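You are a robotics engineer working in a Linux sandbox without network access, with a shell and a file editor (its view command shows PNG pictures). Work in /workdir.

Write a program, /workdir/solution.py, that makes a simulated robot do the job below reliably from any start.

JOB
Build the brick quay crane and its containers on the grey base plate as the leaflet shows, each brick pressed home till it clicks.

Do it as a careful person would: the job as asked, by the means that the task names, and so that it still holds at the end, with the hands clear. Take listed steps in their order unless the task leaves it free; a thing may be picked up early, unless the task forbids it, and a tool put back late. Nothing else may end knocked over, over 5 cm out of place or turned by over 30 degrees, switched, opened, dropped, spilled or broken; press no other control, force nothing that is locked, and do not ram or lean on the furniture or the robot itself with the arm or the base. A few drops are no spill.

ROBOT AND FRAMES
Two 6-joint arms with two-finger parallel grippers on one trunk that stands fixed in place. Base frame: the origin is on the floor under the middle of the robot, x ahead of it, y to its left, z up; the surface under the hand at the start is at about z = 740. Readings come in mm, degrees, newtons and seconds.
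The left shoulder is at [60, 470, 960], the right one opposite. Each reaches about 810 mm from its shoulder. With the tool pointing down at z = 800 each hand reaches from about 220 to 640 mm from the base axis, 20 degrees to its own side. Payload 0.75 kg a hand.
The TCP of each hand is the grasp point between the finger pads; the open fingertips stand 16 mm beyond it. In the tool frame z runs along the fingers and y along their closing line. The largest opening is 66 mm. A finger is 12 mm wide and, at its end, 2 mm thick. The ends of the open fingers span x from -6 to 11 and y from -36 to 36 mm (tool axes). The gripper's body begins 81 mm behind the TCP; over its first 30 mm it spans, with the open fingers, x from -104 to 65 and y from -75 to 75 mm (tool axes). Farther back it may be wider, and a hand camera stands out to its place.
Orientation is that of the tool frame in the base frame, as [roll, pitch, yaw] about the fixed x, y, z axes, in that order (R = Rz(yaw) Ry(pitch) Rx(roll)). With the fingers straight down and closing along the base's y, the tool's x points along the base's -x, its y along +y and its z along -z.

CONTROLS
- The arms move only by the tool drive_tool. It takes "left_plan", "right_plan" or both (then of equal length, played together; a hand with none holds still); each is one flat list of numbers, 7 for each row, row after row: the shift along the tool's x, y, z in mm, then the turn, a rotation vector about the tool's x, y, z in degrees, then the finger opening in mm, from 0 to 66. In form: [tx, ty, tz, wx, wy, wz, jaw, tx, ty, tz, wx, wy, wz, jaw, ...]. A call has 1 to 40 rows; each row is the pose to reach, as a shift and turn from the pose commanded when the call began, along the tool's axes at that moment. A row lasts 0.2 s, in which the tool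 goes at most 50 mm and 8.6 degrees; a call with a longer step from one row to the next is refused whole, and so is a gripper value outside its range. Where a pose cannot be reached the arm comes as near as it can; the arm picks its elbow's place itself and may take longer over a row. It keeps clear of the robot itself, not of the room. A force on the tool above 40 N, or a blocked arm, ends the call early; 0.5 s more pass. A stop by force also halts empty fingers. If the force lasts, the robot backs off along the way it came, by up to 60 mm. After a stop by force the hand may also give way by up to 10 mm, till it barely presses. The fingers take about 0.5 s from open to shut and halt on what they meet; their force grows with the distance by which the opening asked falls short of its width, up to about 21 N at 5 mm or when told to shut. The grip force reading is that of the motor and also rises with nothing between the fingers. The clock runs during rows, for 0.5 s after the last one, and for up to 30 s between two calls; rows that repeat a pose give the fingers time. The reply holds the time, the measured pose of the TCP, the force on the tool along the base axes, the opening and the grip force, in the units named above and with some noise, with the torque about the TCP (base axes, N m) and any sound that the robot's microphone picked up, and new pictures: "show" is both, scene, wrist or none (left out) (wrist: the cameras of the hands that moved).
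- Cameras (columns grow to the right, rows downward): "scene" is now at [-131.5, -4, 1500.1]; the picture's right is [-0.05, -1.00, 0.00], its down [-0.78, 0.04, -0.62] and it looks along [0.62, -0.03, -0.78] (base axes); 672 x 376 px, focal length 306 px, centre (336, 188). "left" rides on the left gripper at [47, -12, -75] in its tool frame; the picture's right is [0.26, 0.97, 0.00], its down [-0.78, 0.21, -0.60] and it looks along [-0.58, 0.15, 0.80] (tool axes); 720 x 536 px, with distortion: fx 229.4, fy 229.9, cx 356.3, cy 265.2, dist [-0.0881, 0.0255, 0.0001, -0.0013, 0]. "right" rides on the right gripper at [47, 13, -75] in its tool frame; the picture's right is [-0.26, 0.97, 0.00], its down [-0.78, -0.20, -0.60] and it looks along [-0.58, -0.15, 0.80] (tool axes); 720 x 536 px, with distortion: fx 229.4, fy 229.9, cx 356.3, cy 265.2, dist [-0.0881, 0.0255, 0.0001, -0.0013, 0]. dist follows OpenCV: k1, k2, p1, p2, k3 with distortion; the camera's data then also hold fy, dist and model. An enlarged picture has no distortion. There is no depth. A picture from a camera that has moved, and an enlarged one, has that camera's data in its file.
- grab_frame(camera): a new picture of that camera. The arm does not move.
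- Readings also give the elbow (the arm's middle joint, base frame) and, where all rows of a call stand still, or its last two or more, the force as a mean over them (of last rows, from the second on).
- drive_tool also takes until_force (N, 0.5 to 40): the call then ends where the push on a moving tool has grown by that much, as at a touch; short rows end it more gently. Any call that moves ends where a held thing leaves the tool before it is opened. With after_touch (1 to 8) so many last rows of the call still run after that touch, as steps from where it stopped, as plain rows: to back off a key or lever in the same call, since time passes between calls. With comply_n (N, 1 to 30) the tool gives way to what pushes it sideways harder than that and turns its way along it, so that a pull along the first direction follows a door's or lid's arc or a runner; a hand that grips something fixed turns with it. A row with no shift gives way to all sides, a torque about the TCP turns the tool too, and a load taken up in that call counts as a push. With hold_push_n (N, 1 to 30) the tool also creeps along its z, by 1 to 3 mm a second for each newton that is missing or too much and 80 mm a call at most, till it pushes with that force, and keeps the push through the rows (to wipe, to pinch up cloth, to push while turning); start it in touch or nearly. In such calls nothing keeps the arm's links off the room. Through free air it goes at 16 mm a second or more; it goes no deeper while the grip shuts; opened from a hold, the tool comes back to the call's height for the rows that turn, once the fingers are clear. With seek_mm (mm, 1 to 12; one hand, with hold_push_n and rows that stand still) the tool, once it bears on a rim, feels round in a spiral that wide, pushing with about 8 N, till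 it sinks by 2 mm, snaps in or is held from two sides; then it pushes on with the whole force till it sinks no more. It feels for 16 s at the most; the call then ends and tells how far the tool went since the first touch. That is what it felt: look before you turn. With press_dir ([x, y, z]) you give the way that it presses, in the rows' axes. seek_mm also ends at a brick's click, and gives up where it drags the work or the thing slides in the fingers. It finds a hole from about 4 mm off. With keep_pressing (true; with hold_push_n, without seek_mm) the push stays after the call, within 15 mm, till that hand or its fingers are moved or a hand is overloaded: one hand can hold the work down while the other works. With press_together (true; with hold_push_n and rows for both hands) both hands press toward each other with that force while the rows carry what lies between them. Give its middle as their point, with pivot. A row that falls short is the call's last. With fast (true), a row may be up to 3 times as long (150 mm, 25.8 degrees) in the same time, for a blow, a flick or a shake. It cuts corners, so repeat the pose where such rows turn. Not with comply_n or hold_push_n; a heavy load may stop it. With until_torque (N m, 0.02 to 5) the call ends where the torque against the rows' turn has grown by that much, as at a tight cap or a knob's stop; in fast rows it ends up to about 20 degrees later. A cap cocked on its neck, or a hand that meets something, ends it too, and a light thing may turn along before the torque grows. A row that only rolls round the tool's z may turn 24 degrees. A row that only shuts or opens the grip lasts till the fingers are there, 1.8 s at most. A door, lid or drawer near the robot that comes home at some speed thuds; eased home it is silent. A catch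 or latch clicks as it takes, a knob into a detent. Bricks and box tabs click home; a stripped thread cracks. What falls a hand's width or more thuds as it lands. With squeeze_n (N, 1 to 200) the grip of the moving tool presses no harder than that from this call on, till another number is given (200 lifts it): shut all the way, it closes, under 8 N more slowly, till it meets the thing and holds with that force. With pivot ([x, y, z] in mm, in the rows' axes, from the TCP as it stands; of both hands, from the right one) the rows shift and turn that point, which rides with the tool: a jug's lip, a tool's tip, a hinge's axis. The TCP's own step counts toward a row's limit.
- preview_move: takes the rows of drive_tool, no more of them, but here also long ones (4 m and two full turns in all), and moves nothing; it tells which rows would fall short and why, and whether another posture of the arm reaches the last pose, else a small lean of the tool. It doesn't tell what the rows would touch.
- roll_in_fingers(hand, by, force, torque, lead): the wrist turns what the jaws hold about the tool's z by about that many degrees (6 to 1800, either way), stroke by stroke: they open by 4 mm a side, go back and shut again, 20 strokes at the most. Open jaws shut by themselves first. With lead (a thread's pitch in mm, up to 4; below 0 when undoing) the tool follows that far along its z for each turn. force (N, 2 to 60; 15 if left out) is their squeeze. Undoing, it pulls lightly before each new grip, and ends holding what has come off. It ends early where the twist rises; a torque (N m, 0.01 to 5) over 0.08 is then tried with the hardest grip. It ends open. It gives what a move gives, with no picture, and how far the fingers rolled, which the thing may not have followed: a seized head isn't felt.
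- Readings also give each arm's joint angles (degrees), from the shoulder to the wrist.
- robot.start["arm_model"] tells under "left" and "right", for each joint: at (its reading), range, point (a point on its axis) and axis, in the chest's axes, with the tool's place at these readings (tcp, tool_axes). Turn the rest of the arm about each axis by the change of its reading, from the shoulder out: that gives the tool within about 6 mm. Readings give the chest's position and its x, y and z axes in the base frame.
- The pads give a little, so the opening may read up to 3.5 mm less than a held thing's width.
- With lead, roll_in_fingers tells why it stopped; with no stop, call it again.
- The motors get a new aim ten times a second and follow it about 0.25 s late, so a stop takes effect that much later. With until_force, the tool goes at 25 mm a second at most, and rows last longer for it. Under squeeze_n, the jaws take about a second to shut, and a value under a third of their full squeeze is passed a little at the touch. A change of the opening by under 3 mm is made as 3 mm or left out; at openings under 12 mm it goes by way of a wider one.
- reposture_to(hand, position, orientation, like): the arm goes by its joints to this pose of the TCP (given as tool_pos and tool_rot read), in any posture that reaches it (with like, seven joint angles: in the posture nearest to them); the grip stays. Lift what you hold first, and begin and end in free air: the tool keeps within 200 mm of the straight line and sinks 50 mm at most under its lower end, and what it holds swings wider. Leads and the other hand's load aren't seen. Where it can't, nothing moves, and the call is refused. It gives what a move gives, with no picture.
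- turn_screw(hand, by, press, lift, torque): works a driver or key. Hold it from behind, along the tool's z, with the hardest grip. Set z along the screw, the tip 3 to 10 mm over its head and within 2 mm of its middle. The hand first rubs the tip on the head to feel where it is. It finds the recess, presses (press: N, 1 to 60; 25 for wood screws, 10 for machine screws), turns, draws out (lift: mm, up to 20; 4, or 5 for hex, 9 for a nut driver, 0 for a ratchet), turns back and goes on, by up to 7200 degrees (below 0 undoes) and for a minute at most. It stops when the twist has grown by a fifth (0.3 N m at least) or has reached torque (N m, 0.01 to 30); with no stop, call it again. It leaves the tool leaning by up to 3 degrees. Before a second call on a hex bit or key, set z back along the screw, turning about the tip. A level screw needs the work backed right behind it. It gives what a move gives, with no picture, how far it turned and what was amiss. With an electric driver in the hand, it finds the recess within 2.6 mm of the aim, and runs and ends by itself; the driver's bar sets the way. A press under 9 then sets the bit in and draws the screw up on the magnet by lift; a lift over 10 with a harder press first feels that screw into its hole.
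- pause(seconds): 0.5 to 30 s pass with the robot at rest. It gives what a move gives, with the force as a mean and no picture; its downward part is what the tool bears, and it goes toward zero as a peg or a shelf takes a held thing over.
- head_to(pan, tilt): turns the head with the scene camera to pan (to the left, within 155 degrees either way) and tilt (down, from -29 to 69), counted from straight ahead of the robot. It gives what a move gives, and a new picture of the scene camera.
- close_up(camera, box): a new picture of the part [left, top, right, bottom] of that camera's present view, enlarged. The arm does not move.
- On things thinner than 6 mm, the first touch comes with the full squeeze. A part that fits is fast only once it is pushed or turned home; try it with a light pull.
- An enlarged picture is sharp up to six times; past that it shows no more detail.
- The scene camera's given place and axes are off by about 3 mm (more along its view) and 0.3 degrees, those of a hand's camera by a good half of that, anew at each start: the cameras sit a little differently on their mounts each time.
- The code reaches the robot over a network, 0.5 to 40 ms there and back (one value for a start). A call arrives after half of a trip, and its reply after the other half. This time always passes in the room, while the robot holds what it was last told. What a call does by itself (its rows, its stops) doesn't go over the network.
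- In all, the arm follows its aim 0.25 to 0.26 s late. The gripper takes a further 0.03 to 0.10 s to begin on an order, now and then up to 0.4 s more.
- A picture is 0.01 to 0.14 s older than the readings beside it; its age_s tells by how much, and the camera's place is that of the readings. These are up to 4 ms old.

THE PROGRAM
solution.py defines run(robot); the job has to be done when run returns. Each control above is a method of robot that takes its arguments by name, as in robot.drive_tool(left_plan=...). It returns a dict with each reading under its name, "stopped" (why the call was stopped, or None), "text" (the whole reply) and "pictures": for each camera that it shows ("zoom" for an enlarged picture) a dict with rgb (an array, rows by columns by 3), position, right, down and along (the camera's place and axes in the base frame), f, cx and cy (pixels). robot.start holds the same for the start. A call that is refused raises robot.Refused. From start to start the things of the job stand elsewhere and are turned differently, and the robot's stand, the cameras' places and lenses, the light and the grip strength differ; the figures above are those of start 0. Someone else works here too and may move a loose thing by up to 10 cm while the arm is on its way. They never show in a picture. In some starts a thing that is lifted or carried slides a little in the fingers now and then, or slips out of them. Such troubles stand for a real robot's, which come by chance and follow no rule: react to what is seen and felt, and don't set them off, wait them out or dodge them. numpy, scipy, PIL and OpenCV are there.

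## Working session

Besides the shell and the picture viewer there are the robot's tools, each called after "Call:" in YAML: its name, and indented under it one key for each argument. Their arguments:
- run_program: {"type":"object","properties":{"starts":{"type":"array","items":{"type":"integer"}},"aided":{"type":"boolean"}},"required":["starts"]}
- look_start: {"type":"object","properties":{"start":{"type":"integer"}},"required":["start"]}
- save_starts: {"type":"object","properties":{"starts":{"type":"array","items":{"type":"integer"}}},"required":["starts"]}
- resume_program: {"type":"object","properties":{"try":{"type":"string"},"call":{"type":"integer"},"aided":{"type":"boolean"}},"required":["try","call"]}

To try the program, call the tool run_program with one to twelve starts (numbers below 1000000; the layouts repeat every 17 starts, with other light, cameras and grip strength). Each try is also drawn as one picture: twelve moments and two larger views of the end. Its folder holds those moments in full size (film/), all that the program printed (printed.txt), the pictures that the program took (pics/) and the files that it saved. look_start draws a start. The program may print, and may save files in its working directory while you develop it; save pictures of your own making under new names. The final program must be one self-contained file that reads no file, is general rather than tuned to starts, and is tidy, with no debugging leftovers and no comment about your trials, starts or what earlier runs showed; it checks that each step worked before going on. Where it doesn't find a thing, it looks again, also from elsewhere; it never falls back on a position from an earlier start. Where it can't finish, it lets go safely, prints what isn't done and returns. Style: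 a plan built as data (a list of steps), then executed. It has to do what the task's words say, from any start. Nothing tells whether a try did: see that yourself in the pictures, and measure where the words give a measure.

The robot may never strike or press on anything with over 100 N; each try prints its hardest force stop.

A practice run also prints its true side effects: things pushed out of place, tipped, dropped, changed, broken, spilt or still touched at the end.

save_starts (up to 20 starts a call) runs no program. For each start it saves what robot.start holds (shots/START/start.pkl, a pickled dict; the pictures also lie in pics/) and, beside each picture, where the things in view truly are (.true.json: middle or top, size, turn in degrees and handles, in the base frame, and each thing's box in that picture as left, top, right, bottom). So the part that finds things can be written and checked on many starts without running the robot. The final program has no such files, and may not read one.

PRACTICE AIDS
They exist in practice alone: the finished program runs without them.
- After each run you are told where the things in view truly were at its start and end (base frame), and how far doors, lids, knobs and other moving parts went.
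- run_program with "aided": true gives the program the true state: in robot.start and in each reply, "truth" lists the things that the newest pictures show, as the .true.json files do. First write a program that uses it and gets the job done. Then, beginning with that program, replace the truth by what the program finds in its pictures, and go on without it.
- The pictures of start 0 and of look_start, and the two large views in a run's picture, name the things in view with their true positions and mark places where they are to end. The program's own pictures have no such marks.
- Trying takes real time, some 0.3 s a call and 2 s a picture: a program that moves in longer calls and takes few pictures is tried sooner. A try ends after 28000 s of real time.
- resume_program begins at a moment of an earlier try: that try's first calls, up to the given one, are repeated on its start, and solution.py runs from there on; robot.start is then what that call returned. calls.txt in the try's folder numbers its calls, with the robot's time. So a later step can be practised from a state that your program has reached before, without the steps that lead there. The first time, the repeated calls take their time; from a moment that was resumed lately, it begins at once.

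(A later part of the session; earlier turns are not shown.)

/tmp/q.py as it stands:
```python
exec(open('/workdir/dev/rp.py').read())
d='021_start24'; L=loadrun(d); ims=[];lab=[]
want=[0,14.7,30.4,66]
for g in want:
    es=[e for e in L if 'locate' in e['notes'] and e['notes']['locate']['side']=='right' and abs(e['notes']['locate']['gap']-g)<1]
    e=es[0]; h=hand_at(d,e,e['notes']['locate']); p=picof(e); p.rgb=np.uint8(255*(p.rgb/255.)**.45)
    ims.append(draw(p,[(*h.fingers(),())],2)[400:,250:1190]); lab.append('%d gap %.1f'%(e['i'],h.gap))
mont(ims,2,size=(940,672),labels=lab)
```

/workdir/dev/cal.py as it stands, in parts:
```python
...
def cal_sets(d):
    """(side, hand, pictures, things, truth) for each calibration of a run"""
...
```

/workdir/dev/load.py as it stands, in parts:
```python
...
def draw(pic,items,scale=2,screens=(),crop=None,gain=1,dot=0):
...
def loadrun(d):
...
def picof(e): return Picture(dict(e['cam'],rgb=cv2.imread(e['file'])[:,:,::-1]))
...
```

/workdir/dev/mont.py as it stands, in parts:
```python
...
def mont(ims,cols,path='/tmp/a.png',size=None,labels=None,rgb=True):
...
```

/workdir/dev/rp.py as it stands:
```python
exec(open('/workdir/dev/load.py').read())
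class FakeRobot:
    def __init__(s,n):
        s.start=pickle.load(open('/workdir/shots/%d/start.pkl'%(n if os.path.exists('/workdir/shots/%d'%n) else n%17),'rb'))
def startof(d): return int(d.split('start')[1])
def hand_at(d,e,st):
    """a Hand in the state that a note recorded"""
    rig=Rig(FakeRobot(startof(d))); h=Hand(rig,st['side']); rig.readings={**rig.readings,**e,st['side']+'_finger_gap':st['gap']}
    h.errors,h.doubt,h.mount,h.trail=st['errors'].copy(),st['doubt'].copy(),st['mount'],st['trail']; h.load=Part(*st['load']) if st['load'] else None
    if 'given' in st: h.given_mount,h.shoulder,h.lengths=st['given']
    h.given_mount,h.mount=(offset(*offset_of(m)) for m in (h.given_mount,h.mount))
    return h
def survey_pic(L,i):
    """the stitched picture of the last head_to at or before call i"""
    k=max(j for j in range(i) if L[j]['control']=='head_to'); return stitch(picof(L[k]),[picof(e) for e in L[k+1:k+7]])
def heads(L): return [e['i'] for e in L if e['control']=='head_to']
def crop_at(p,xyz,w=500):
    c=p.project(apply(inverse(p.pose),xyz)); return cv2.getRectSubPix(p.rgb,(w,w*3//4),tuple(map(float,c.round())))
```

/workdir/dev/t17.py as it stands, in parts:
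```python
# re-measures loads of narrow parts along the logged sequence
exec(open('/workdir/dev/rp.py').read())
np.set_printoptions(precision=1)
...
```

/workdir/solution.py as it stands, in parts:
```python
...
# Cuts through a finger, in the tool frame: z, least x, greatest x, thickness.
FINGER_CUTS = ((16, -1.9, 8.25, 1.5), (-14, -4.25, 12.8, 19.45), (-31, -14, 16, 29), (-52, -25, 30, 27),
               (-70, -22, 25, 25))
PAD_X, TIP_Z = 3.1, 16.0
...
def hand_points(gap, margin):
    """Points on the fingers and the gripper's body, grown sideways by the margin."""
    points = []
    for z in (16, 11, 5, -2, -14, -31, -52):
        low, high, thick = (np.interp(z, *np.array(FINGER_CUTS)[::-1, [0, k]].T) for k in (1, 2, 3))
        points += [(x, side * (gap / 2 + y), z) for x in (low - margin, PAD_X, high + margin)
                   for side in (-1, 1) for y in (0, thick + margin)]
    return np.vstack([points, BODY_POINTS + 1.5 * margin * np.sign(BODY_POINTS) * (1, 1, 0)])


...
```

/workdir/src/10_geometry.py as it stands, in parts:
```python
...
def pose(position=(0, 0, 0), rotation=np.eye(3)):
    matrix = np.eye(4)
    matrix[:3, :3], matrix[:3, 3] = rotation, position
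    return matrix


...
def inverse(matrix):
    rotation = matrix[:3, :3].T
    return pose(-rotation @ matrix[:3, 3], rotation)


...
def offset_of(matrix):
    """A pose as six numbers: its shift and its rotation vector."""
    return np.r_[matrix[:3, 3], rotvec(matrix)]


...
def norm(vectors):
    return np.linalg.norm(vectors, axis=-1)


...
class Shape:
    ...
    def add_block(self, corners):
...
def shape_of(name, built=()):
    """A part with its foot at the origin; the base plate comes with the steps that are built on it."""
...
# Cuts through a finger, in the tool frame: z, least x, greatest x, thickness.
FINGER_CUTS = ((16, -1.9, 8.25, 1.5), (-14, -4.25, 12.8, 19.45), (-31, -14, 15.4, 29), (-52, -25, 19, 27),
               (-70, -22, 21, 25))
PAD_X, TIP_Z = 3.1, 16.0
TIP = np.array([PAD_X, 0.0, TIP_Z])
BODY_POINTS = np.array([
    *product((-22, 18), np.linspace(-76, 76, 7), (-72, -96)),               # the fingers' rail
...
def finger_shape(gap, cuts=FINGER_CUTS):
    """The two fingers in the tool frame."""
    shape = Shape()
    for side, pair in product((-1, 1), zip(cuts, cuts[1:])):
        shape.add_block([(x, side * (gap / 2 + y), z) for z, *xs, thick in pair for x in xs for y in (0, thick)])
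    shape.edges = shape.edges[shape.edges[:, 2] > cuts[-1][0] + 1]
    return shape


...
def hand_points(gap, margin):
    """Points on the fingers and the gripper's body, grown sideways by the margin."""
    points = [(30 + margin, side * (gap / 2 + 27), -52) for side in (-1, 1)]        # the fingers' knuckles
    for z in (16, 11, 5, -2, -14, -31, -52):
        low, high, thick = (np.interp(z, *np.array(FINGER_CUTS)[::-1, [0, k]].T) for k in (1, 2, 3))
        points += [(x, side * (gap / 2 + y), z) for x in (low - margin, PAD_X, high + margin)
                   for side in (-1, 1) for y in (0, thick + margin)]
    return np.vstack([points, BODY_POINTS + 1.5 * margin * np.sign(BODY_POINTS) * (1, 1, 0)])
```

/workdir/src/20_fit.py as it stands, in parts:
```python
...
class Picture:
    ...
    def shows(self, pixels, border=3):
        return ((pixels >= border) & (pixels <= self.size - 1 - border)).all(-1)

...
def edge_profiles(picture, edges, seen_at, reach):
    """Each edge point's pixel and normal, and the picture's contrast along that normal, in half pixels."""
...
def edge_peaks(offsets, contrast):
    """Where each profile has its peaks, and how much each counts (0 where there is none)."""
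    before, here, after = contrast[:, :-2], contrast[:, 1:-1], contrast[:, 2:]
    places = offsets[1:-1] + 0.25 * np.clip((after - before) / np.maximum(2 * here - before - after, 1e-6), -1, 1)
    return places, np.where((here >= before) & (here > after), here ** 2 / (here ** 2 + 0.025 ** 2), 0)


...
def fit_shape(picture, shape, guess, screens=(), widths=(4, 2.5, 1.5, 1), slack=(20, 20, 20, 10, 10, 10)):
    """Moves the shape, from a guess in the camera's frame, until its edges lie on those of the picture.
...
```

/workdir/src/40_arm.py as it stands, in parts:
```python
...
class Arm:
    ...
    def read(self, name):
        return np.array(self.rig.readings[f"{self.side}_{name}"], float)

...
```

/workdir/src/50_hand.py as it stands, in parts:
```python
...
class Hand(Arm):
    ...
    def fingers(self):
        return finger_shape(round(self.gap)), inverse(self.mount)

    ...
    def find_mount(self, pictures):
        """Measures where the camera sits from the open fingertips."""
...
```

View /tmp/a.png

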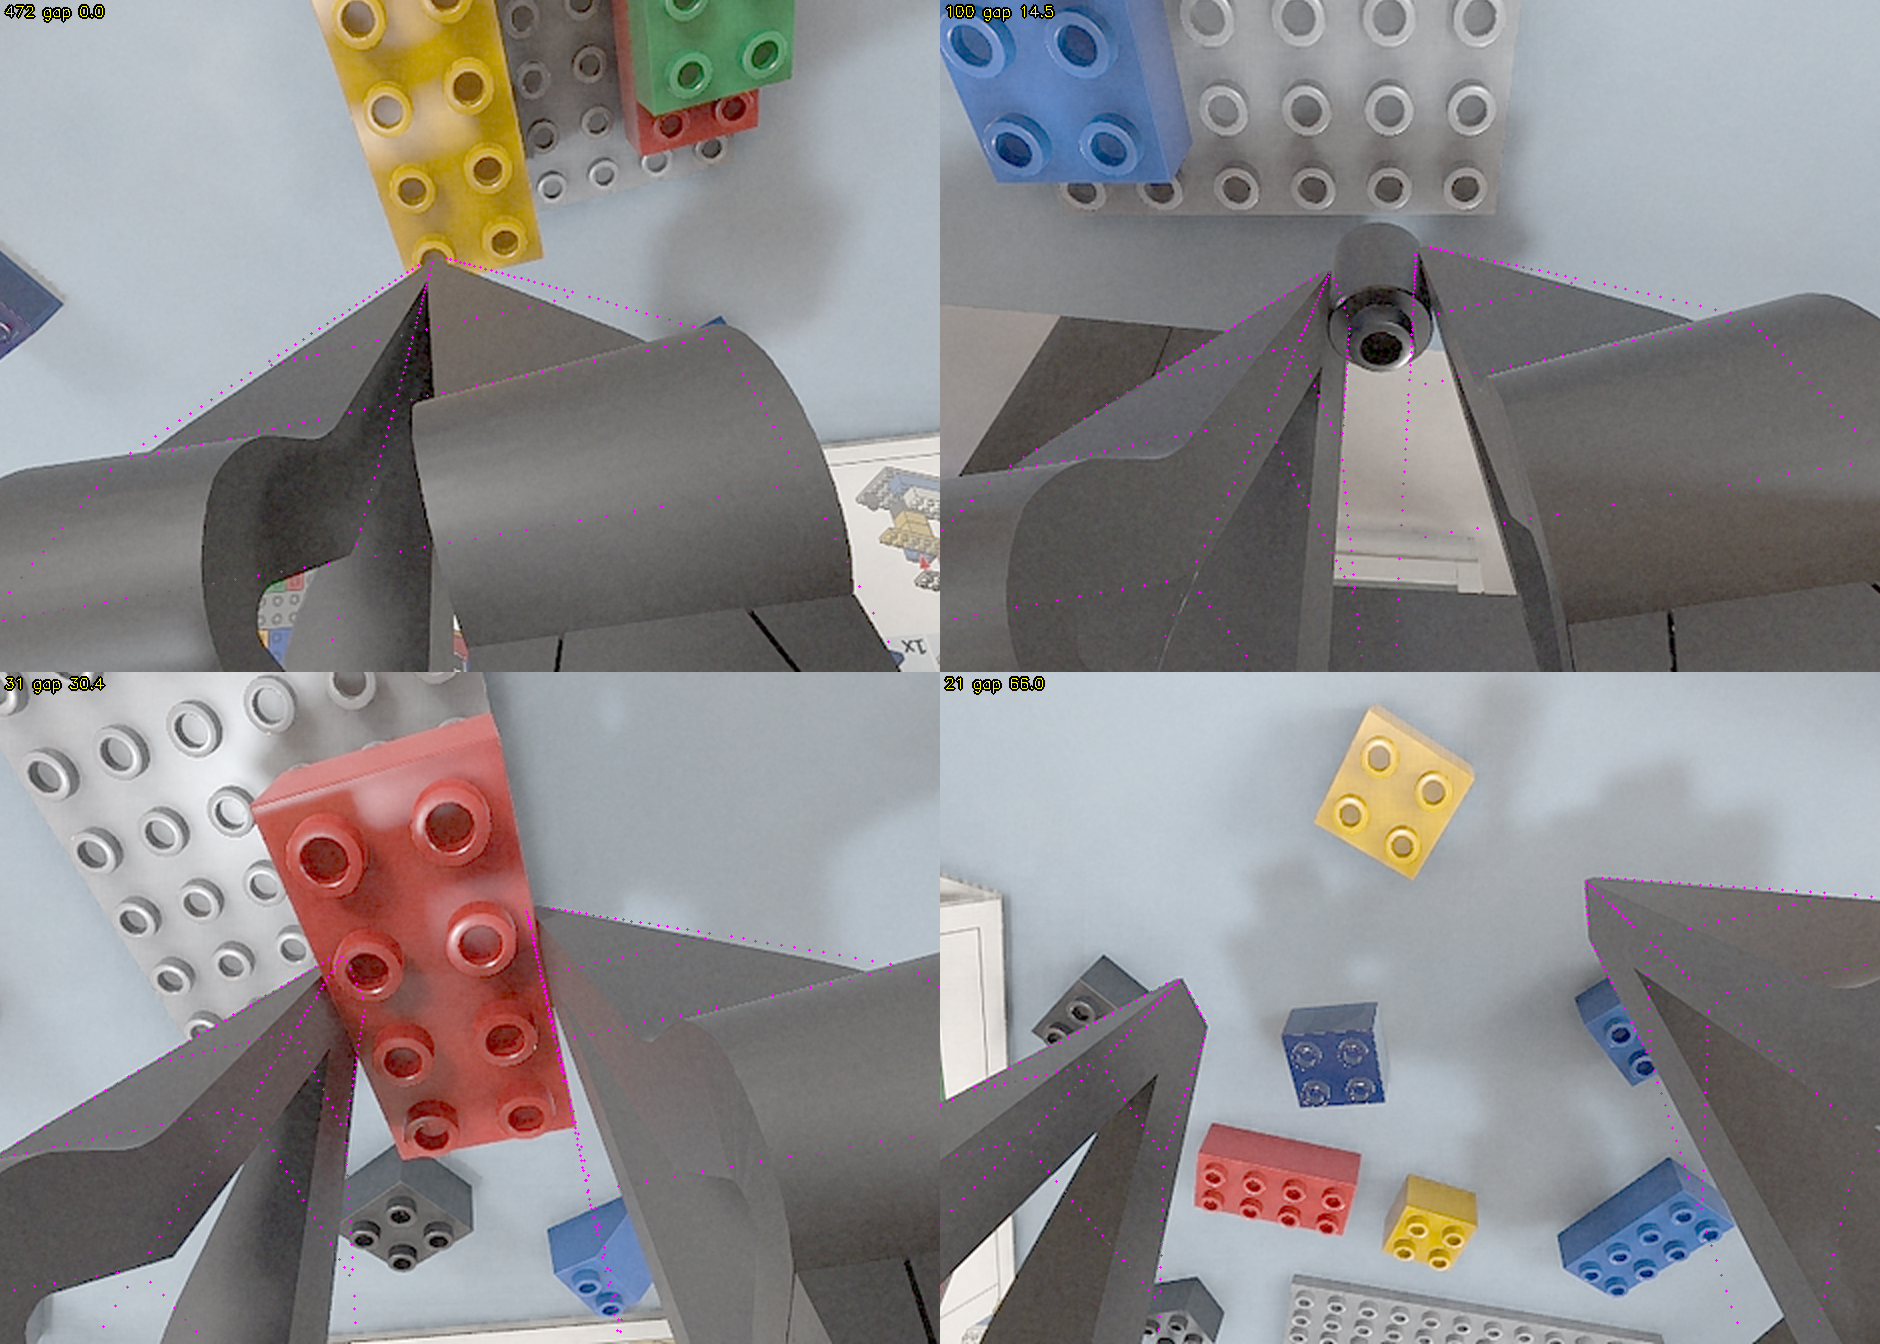

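```bash
cd /workdir && python3 - <<'E'
s=open('src/10_geometry.py').read()
s=s.replace('''        shape.add_block([(x, side * (gap / 2 + y), z) for z, *xs, thick in pair for x in xs for y in (0, thick)])
''','''        shape.add_block([(x, side * (gap / 2 + y), z) for z, *xs, thick in pair for x in xs
                         for y in (RECESS * (TIP_Z - z), thick)])
''')
s=s.replace("PAD_X, TIP_Z = 3.1, 16.0\n","PAD_X, TIP_Z = 3.1, 16.0\nRECESS = 0.09                                   # how steeply a finger's inner face draws back from its tip\n")
s=s.replace("(-52, -25, 19, 27),\n               (-70, -22, 21, 25))","(-52, -25, 30, 27),\n               (-70, -22, 25, 25))").replace("(-31, -14, 15.4, 29)","(-31, -14, 16, 29)")
s=s.replace('''    points = [(30 + margin, side * (gap / 2 + 27), -52) for side in (-1, 1)]        # the fingers' knuckles
''','''    points = []
''')
open('src/10_geometry.py','w').write(s)
E
sed -i 's/size=(940,672)/size=(800,572)/' /tmp/q.py; python3 /tmp/q.py
```

```text
(no output)
```

View /tmp/a.png

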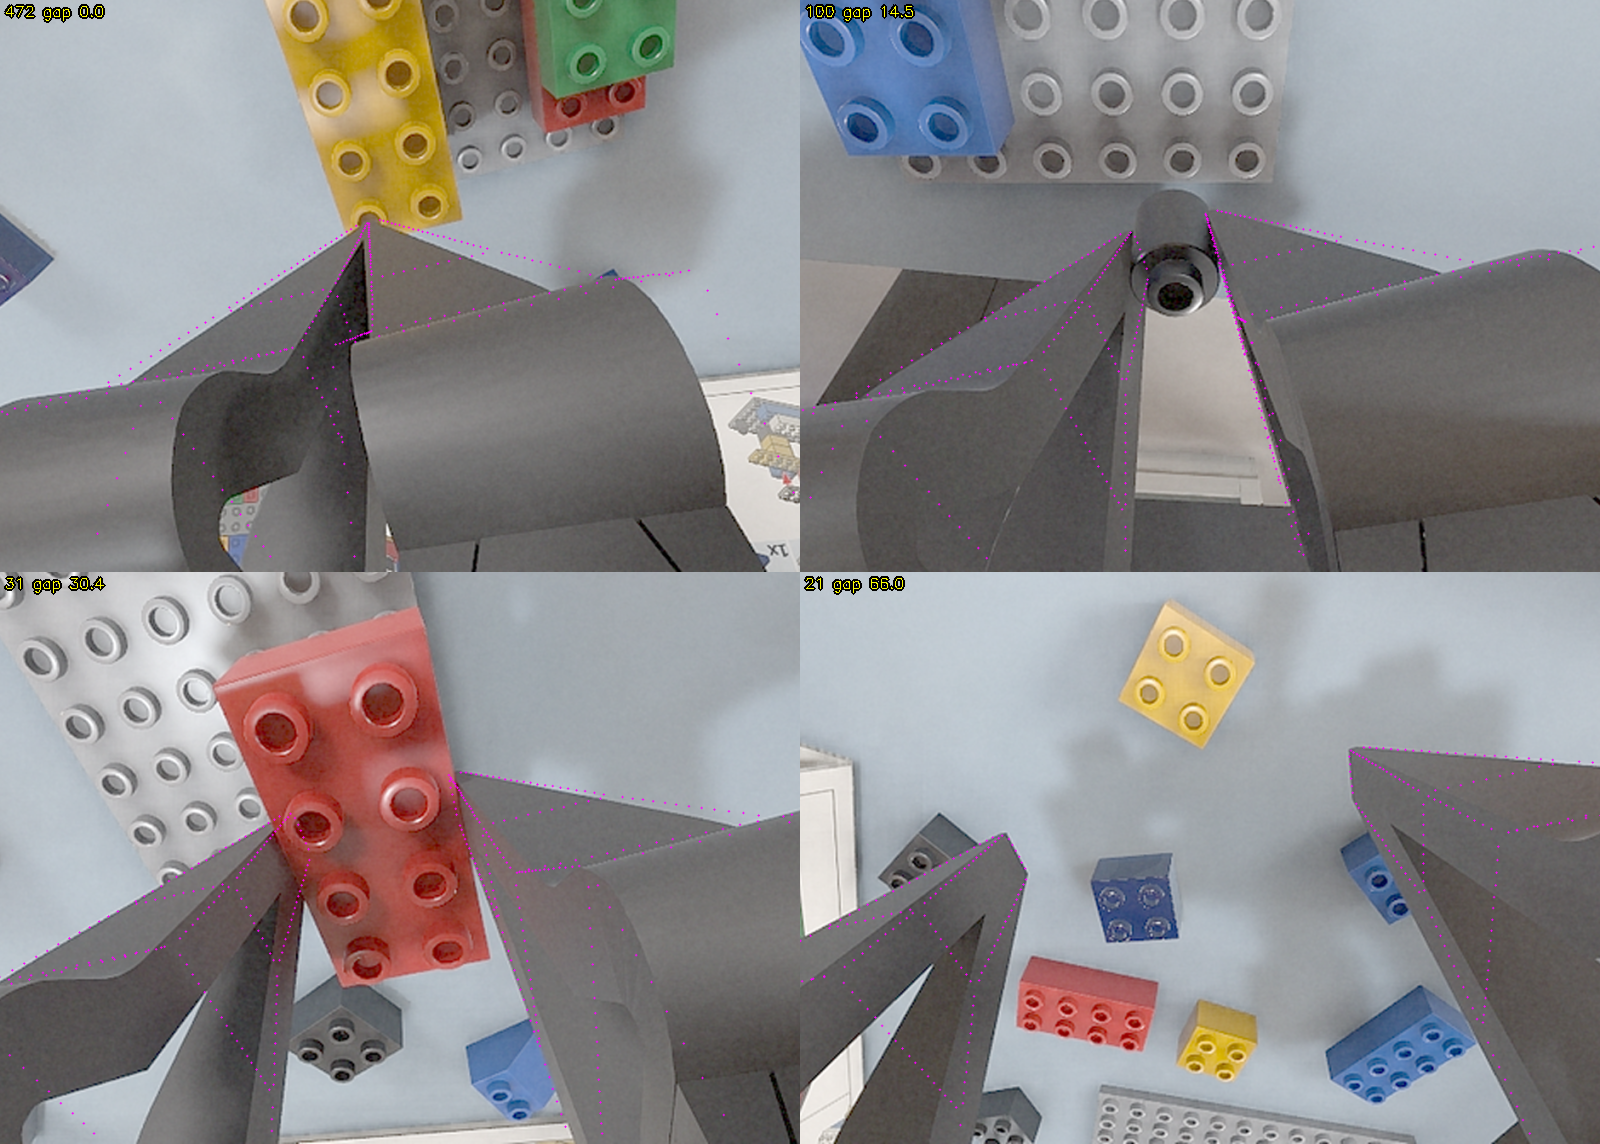

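```bash
cd /workdir && cat > /tmp/q.py <<'E'
exec(open('/workdir/dev/rp.py').read())
D=[]
for d in ('021_start24','021_start27','021_start18','021_start22'):
    L=loadrun(d)
    for side in ('left','right'):
        for g in (14.7,32,48,66):
            es=[e for e in L if 'locate' in e['notes'] and e['notes']['locate']['side']==side and abs(e['notes']['locate']['gap']-g)<.6]
            for e in es[:6:2]: D.append((hand_at(d,e,e['notes']['locate']),picof(e)))
print(len(D))
def score(a,b):
    s=[]
    for h,p in D:
        for side in (-1,1):
            A,B=(np.array([x,side*(h.gap/2+y),z]) for x,y,z in (a,b))
            P=A+np.linspace(.25,1.2,20)[:,None]*(B-A)
            E=np.c_[P,np.tile((B-A)/norm(B-A),(20,1)),np.zeros((20,3))]
            px,n,off,c=edge_profiles(p,E,inverse(h.mount),3); pl,w=edge_peaks(off,c)
            s.append(((w*np.exp(-.5*(pl/1.5)**2)).max(1)*p.shows(px)).mean())
    return np.mean(s)
for name,a,xs,ys in (('front inner',(8.25,0,16),np.arange(12,19,1.),np.arange(0,6,1.)),('rear inner',(-1.9,0,16),np.arange(-13,-3,1.),np.arange(0,6,1.)),('front outer',(8.25,1.5,16),np.arange(11,19,1.),np.arange(16,24,1.))):
    S=np.array([[score(a,(x,y,-14)) for y in ys] for x in xs]); i,j=np.unravel_index(S.argmax(),S.shape)
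    xs=xs[i]+np.arange(-3,4)*.3; ys=ys[j]+np.arange(-3,4)*.25
    S=np.array([[score(a,(x,y,-14)) for y in ys] for x in xs]); i,j=np.unravel_index(S.argmax(),S.shape); print(name,xs[i],ys[j],S.max())
E
python3 /tmp/q.py
```

```text
65
front inner 13.7 3.25 0.7412381576887306
rear inner -12.7 3.0 0.9072204707959187
front outer 13.3 17.25 0.8803105076257398
```

```bash
cd /workdir && python3 - <<'E'
s=open('src/10_geometry.py').read()
s=s.replace("(-14, -4.25, 12.8, 19.45), (-31, -14, 16, 29), (-52, -25, 30, 27)","(-14, -12.7, 13.5, 17.3), (-31, -18.8, 16.5, 27), (-52, -26, 30, 27)").replace("RECESS = 0.09 ","RECESS = 0.103")
open('src/10_geometry.py','w').write(s)
E
cat > /tmp/q.py <<'E'
exec(open('/workdir/dev/cal.py').read())
for d in sorted(glob.glob('/workdir/runs/021_*')):
    for c in cal_sets(d.split('/')[-1]):
        h=c['hand']; h.find_mount(c['pictures']); print(c['run'],c['side'],offset_of(inverse(c['final']['mount'])@h.mount)[:3],(h.mount-h.given_mount)[:3,3])
E
python3 /tmp/q.py; python3 dev/t17.py 021_start24 021_start28 021_start26 | head -36
```

```text
021_start18 right [ 0.35 -0.59  1.55] [-0.3  -0.87  3.83]
021_start18 left [-0.   -0.03  0.07] [ 1.29  1.58 -0.28]
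021_start21 right [ 0.14 -0.03  0.14] [2.48 1.48 1.66]
021_start21 left [ 0.1   0.02 -0.02] [-0.8   1.84  0.17]
021_start22 right [ 0.15 -0.44  1.02] [-2.8   0.38  4.  ]
021_start22 left [-0.03  0.01 -0.04] [ 0.11 -0.06 -1.49]
021_start24 right [ 0.06  0.07 -0.24] [ 1.62  2.92 -1.73]
021_start24 left [ 0.03 -0.03  0.  ] [-0.66  0.43  0.39]
021_start26 right [ 0.05  0.05 -0.23] [ 2.69  0.87 -0.77]
021_start26 left [ 0.04  0.03 -0.14] [-0.16  1.32 -2.64]
021_start27 left [ 0.06 -0.05  0.07] [-1.2   1.47  0.21]
021_start27 right [-0.01 -0.02  0.05] [-0.44  1.37  3.65]
021_start28 right [-0.02 -0.06  0.01] [-0.83  1.2   1.32]
021_start28 left [-0.07 -0.04  0.08] [ 0.93  0.34 -1.91]
021_start31 right [ 0.11  0.04 -0.21] [1.22 3.36 0.22]
start24 81 lard 0.58 70 load [ -1.6   0.4 -23.9  -0.    1.2]
start24 85 lard 0.55 70 load [ -1.7   0.4 -25.5   0.1   1.2]
start24 98 lard 0.56 69 load [ -4.4  -0.1 -22.4  -0.1   6.5]
start24 101 lard 0.60 69 load [ -4.4  -0.1 -22.4   0.1   7. ] rel [-2.  -2.1 37.9] old [-2.  -2.1 37.9]
start24 104 lard 0.56 69 load [ -4.5  -0.1 -22.4   0.2   7.2] rel [ 0.8 -1.1  3.8] old [ 0.8 -1.2  3.8]
start24 107 lard 0.55 69 load [ -4.4  -0.1 -22.4   0.1   7.1] rel [ 0.2 -0.4  2.7] old [ 0.2 -0.4  2.7]
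start24 689 lamp 0.52 89 load [ -2.4   0.3 -19.9   0.    1.1]
start24 692 lamp 0.52 87 load [ -2.4   0.3 -19.9   0.1   1.2]
start24 707 lamp 0.59 90 load [ -3.3  -0.1 -19.7  -0.4  -0.7]
start24 710 lamp 0.62 89 load [ -3.3  -0.1 -19.7  -0.5  -0.7] rel [-1.8  1.3 30.6] old [-1.5  1.3 29.7]
start24 713 lamp 0.61 89 load [ -3.3  -0.1 -19.7  -0.6  -0.8] rel [-0.5  0.5  4.1] old [-0.1  0.4  3.2]
start24 718 lamp 0.55 86 load [ -2.6  -0.2 -21.   -0.8  -0.2] rel [0.  0.6 2.4] old [2.4 1.3 2.4]
start24 721 lamp 0.58 86 load [ -2.6  -0.2 -21.   -1.   -0.3] rel [-2.4 -1.2  3.1] old [-0.  -0.4  2.9]
start24 726 lamp 0.71 95 load [ -2.8  -0.1 -18.9  -0.7  -7.4] rel [-2.6 -1.   4.3] old [-2.8 -0.9  5.1]
start24 729 lamp 0.70 96 load [ -2.8  -0.1 -18.9  -0.6  -7.4] rel [ 1.  -0.7  4.2] old [ 0.7 -0.6  5.1]
start24 732 lamp 0.69 96 load [ -2.8  -0.1 -18.9  -0.6  -7.4] rel [0.9 0.6 4.1] old [0.7 0.7 5. ]
start24 737 lamp 0.67 93 load [ -2.9  -0.1 -18.9  -1.1  -5.7] rel [0.9 0.6 3.8] old [0.7 0.7 4.7]
start28 89 lard 0.64 69 load [ -1.3  -0.2 -24.3  -0.1   1.4]
start28 92 lard 0.61 69 load [ -1.3  -0.2 -24.3  -0.1   1.4] rel [ 0.4  2.7 38.3] old [-0.5  2.7 40.8]
start28 95 lard 0.60 69 load [ -1.3  -0.2 -24.3  -0.1   1.5] rel [ 0.8 -0.   0.9] old [-0.   0.1  3.3]
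start28 530 lamp 0.59 70 load [ -1.3  -0.1 -22.5  -0.2   1.2]
start28 534 lamp 0.56 70 load [ -1.3  -0.1 -22.5  -0.1   1.1] rel [-1.3  2.1 41. ] old [-1.6  2.1 41.9]
start28 537 lamp 0.56 77 load [ -2.7   0.3 -22.5  -0.    1. ] rel [-1.8  0.   4.6] old [-1.4  0.   5.5]
start28 542 lamp 0.50 74 load [ -2.    0.  -22.5  -0.3   0.3] rel [ 0.7 -1.8  4.5] old [ 0.4 -1.8  5.4]
start28 546 lamp 0.49 72 load [ -1.6  -0.1 -22.5  -0.3  -0.1] rel [ 1.5 -1.   3.7] old [ 1.2 -1.   4.6]
start28 549 lamp 0.57 72 load [ -1.4  -0.  -22.1  -0.2  -1.7] rel [ 0.4 -0.7  3.7] old [ 0.2 -0.7  4.1]
start28 554 lamp 0.56 70 load [ -0.7  -0.1 -22.8  -0.   -1.5] rel [ 0.8 -0.8  2.6] old [-0.2 -0.6  5.4]
start28 557 lamp 0.60 69 load [ -0.6  -0.2 -22.8  -0.   -2. ] rel [ 1.3 -2.5  2.4] old [ 0.4 -2.4  5.3]
start28 560 lamp 0.56 69 load [ -0.6  -0.2 -22.8  -0.1  -2.1] rel [ 0.4 -0.5  2.6] old [-0.4 -0.4  5.5]
start26 139 lard 0.54 69 load [ -2.5   0.3 -23.1   0.1  -0.3]
start26 141 lard 0.57 69 load [ -2.4   0.3 -23.7   0.2   1.4]
start26 156 lard 0.52 76 load [ -2.6   0.2 -20.7  -0.1  -1. ]
start26 160 lard 0.53 76 load [ -2.6   0.1 -20.7  -0.1  -1. ] rel [-1.7  1.9 37.8] old [-1.7  1.8 37.8]
start26 163 lard 0.52 76 load [ -2.6   0.1 -20.7  -0.2  -1. ] rel [ 0.1 -1.1  5.2] old [ 0.1 -1.1  5.2]
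start26 166 lard 0.49 76 load [ -2.6   0.1 -20.7  -0.2  -1.1] rel [-0.8 -1.8  5.3] old [-0.8 -1.8  5.3]
start26 170 lard 0.56 69 load [ -1.7  -0.3 -23.2  -0.3   1.3] rel [ 2.  -6.8  2.6] old [ 1.2 -6.8  5.2]
```

```bash
cd /workdir && cat > /tmp/q.py <<'E'
exec(open('/workdir/dev/rp.py').read())
ims=[];lab=[]
for d,i in (('021_start24',707),('021_start24',729),('021_start28',530),('021_start24',104),('021_start26',163),('021_start28',95)):
    L=loadrun(d); e=L[i-1]; h=hand_at(d,e,e['notes']['load']); p=picof(e); sh=shape_of(h.load.name)
    g=inverse(h.mount)@e['notes']['found']
    F=[fit_shape(p,sh,pose(g[:3,3]*k)@g,[h.fingers()],(6,4,2.5,1.5),(3,3,3,.4,3,.1)) for k in (-.03,-.015,0,.015,.03)]
    print(d,i,p.f,[(round(f.score,2),round(float((inverse(g)@f.pose)[2,3]),1)) for f in F]); f=max(F,key=lambda f:f.score)
    p.rgb=np.uint8(255*(p.rgb/255.)**.6); ims.append(draw(p,[(sh,f.pose,[h.fingers()])],2,crop=1.15)); lab.append(d+' %d'%i)
mont(ims,3,size=(560,560),labels=lab)
E
python3 /tmp/q.py | sed 's/np.float64//g'
```

```text
021_start24 707 1350.0 [((0.59), 1.0), ((0.59), 0.9), ((0.53), -0.7), ((0.53), -0.7), ((0.53), -0.8)]
021_start24 729 1380.3 [((0.68), -0.7), ((0.68), -0.7), ((0.68), -0.8), ((0.68), -0.8), ((0.69), -0.8)]
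021_start28 530 1332.7 [((0.61), -0.8), ((0.61), -0.9), ((0.61), -0.9), ((0.62), -0.9), ((0.61), -0.9)]
021_start24 104 1334.0 [((0.59), -0.3), ((0.59), -0.3), ((0.6), -0.3), ((0.59), -0.4), ((0.58), -0.5)]
021_start26 163 1348.6 [((0.52), -0.3), ((0.55), -1.4), ((0.55), -1.4), ((0.56), -1.4), ((0.56), -1.5)]
021_start28 95 1332.7 [((0.5), -0.8), ((0.53), -0.9), ((0.54), -1.0), ((0.55), -1.0), ((0.55), -1.0)]
```

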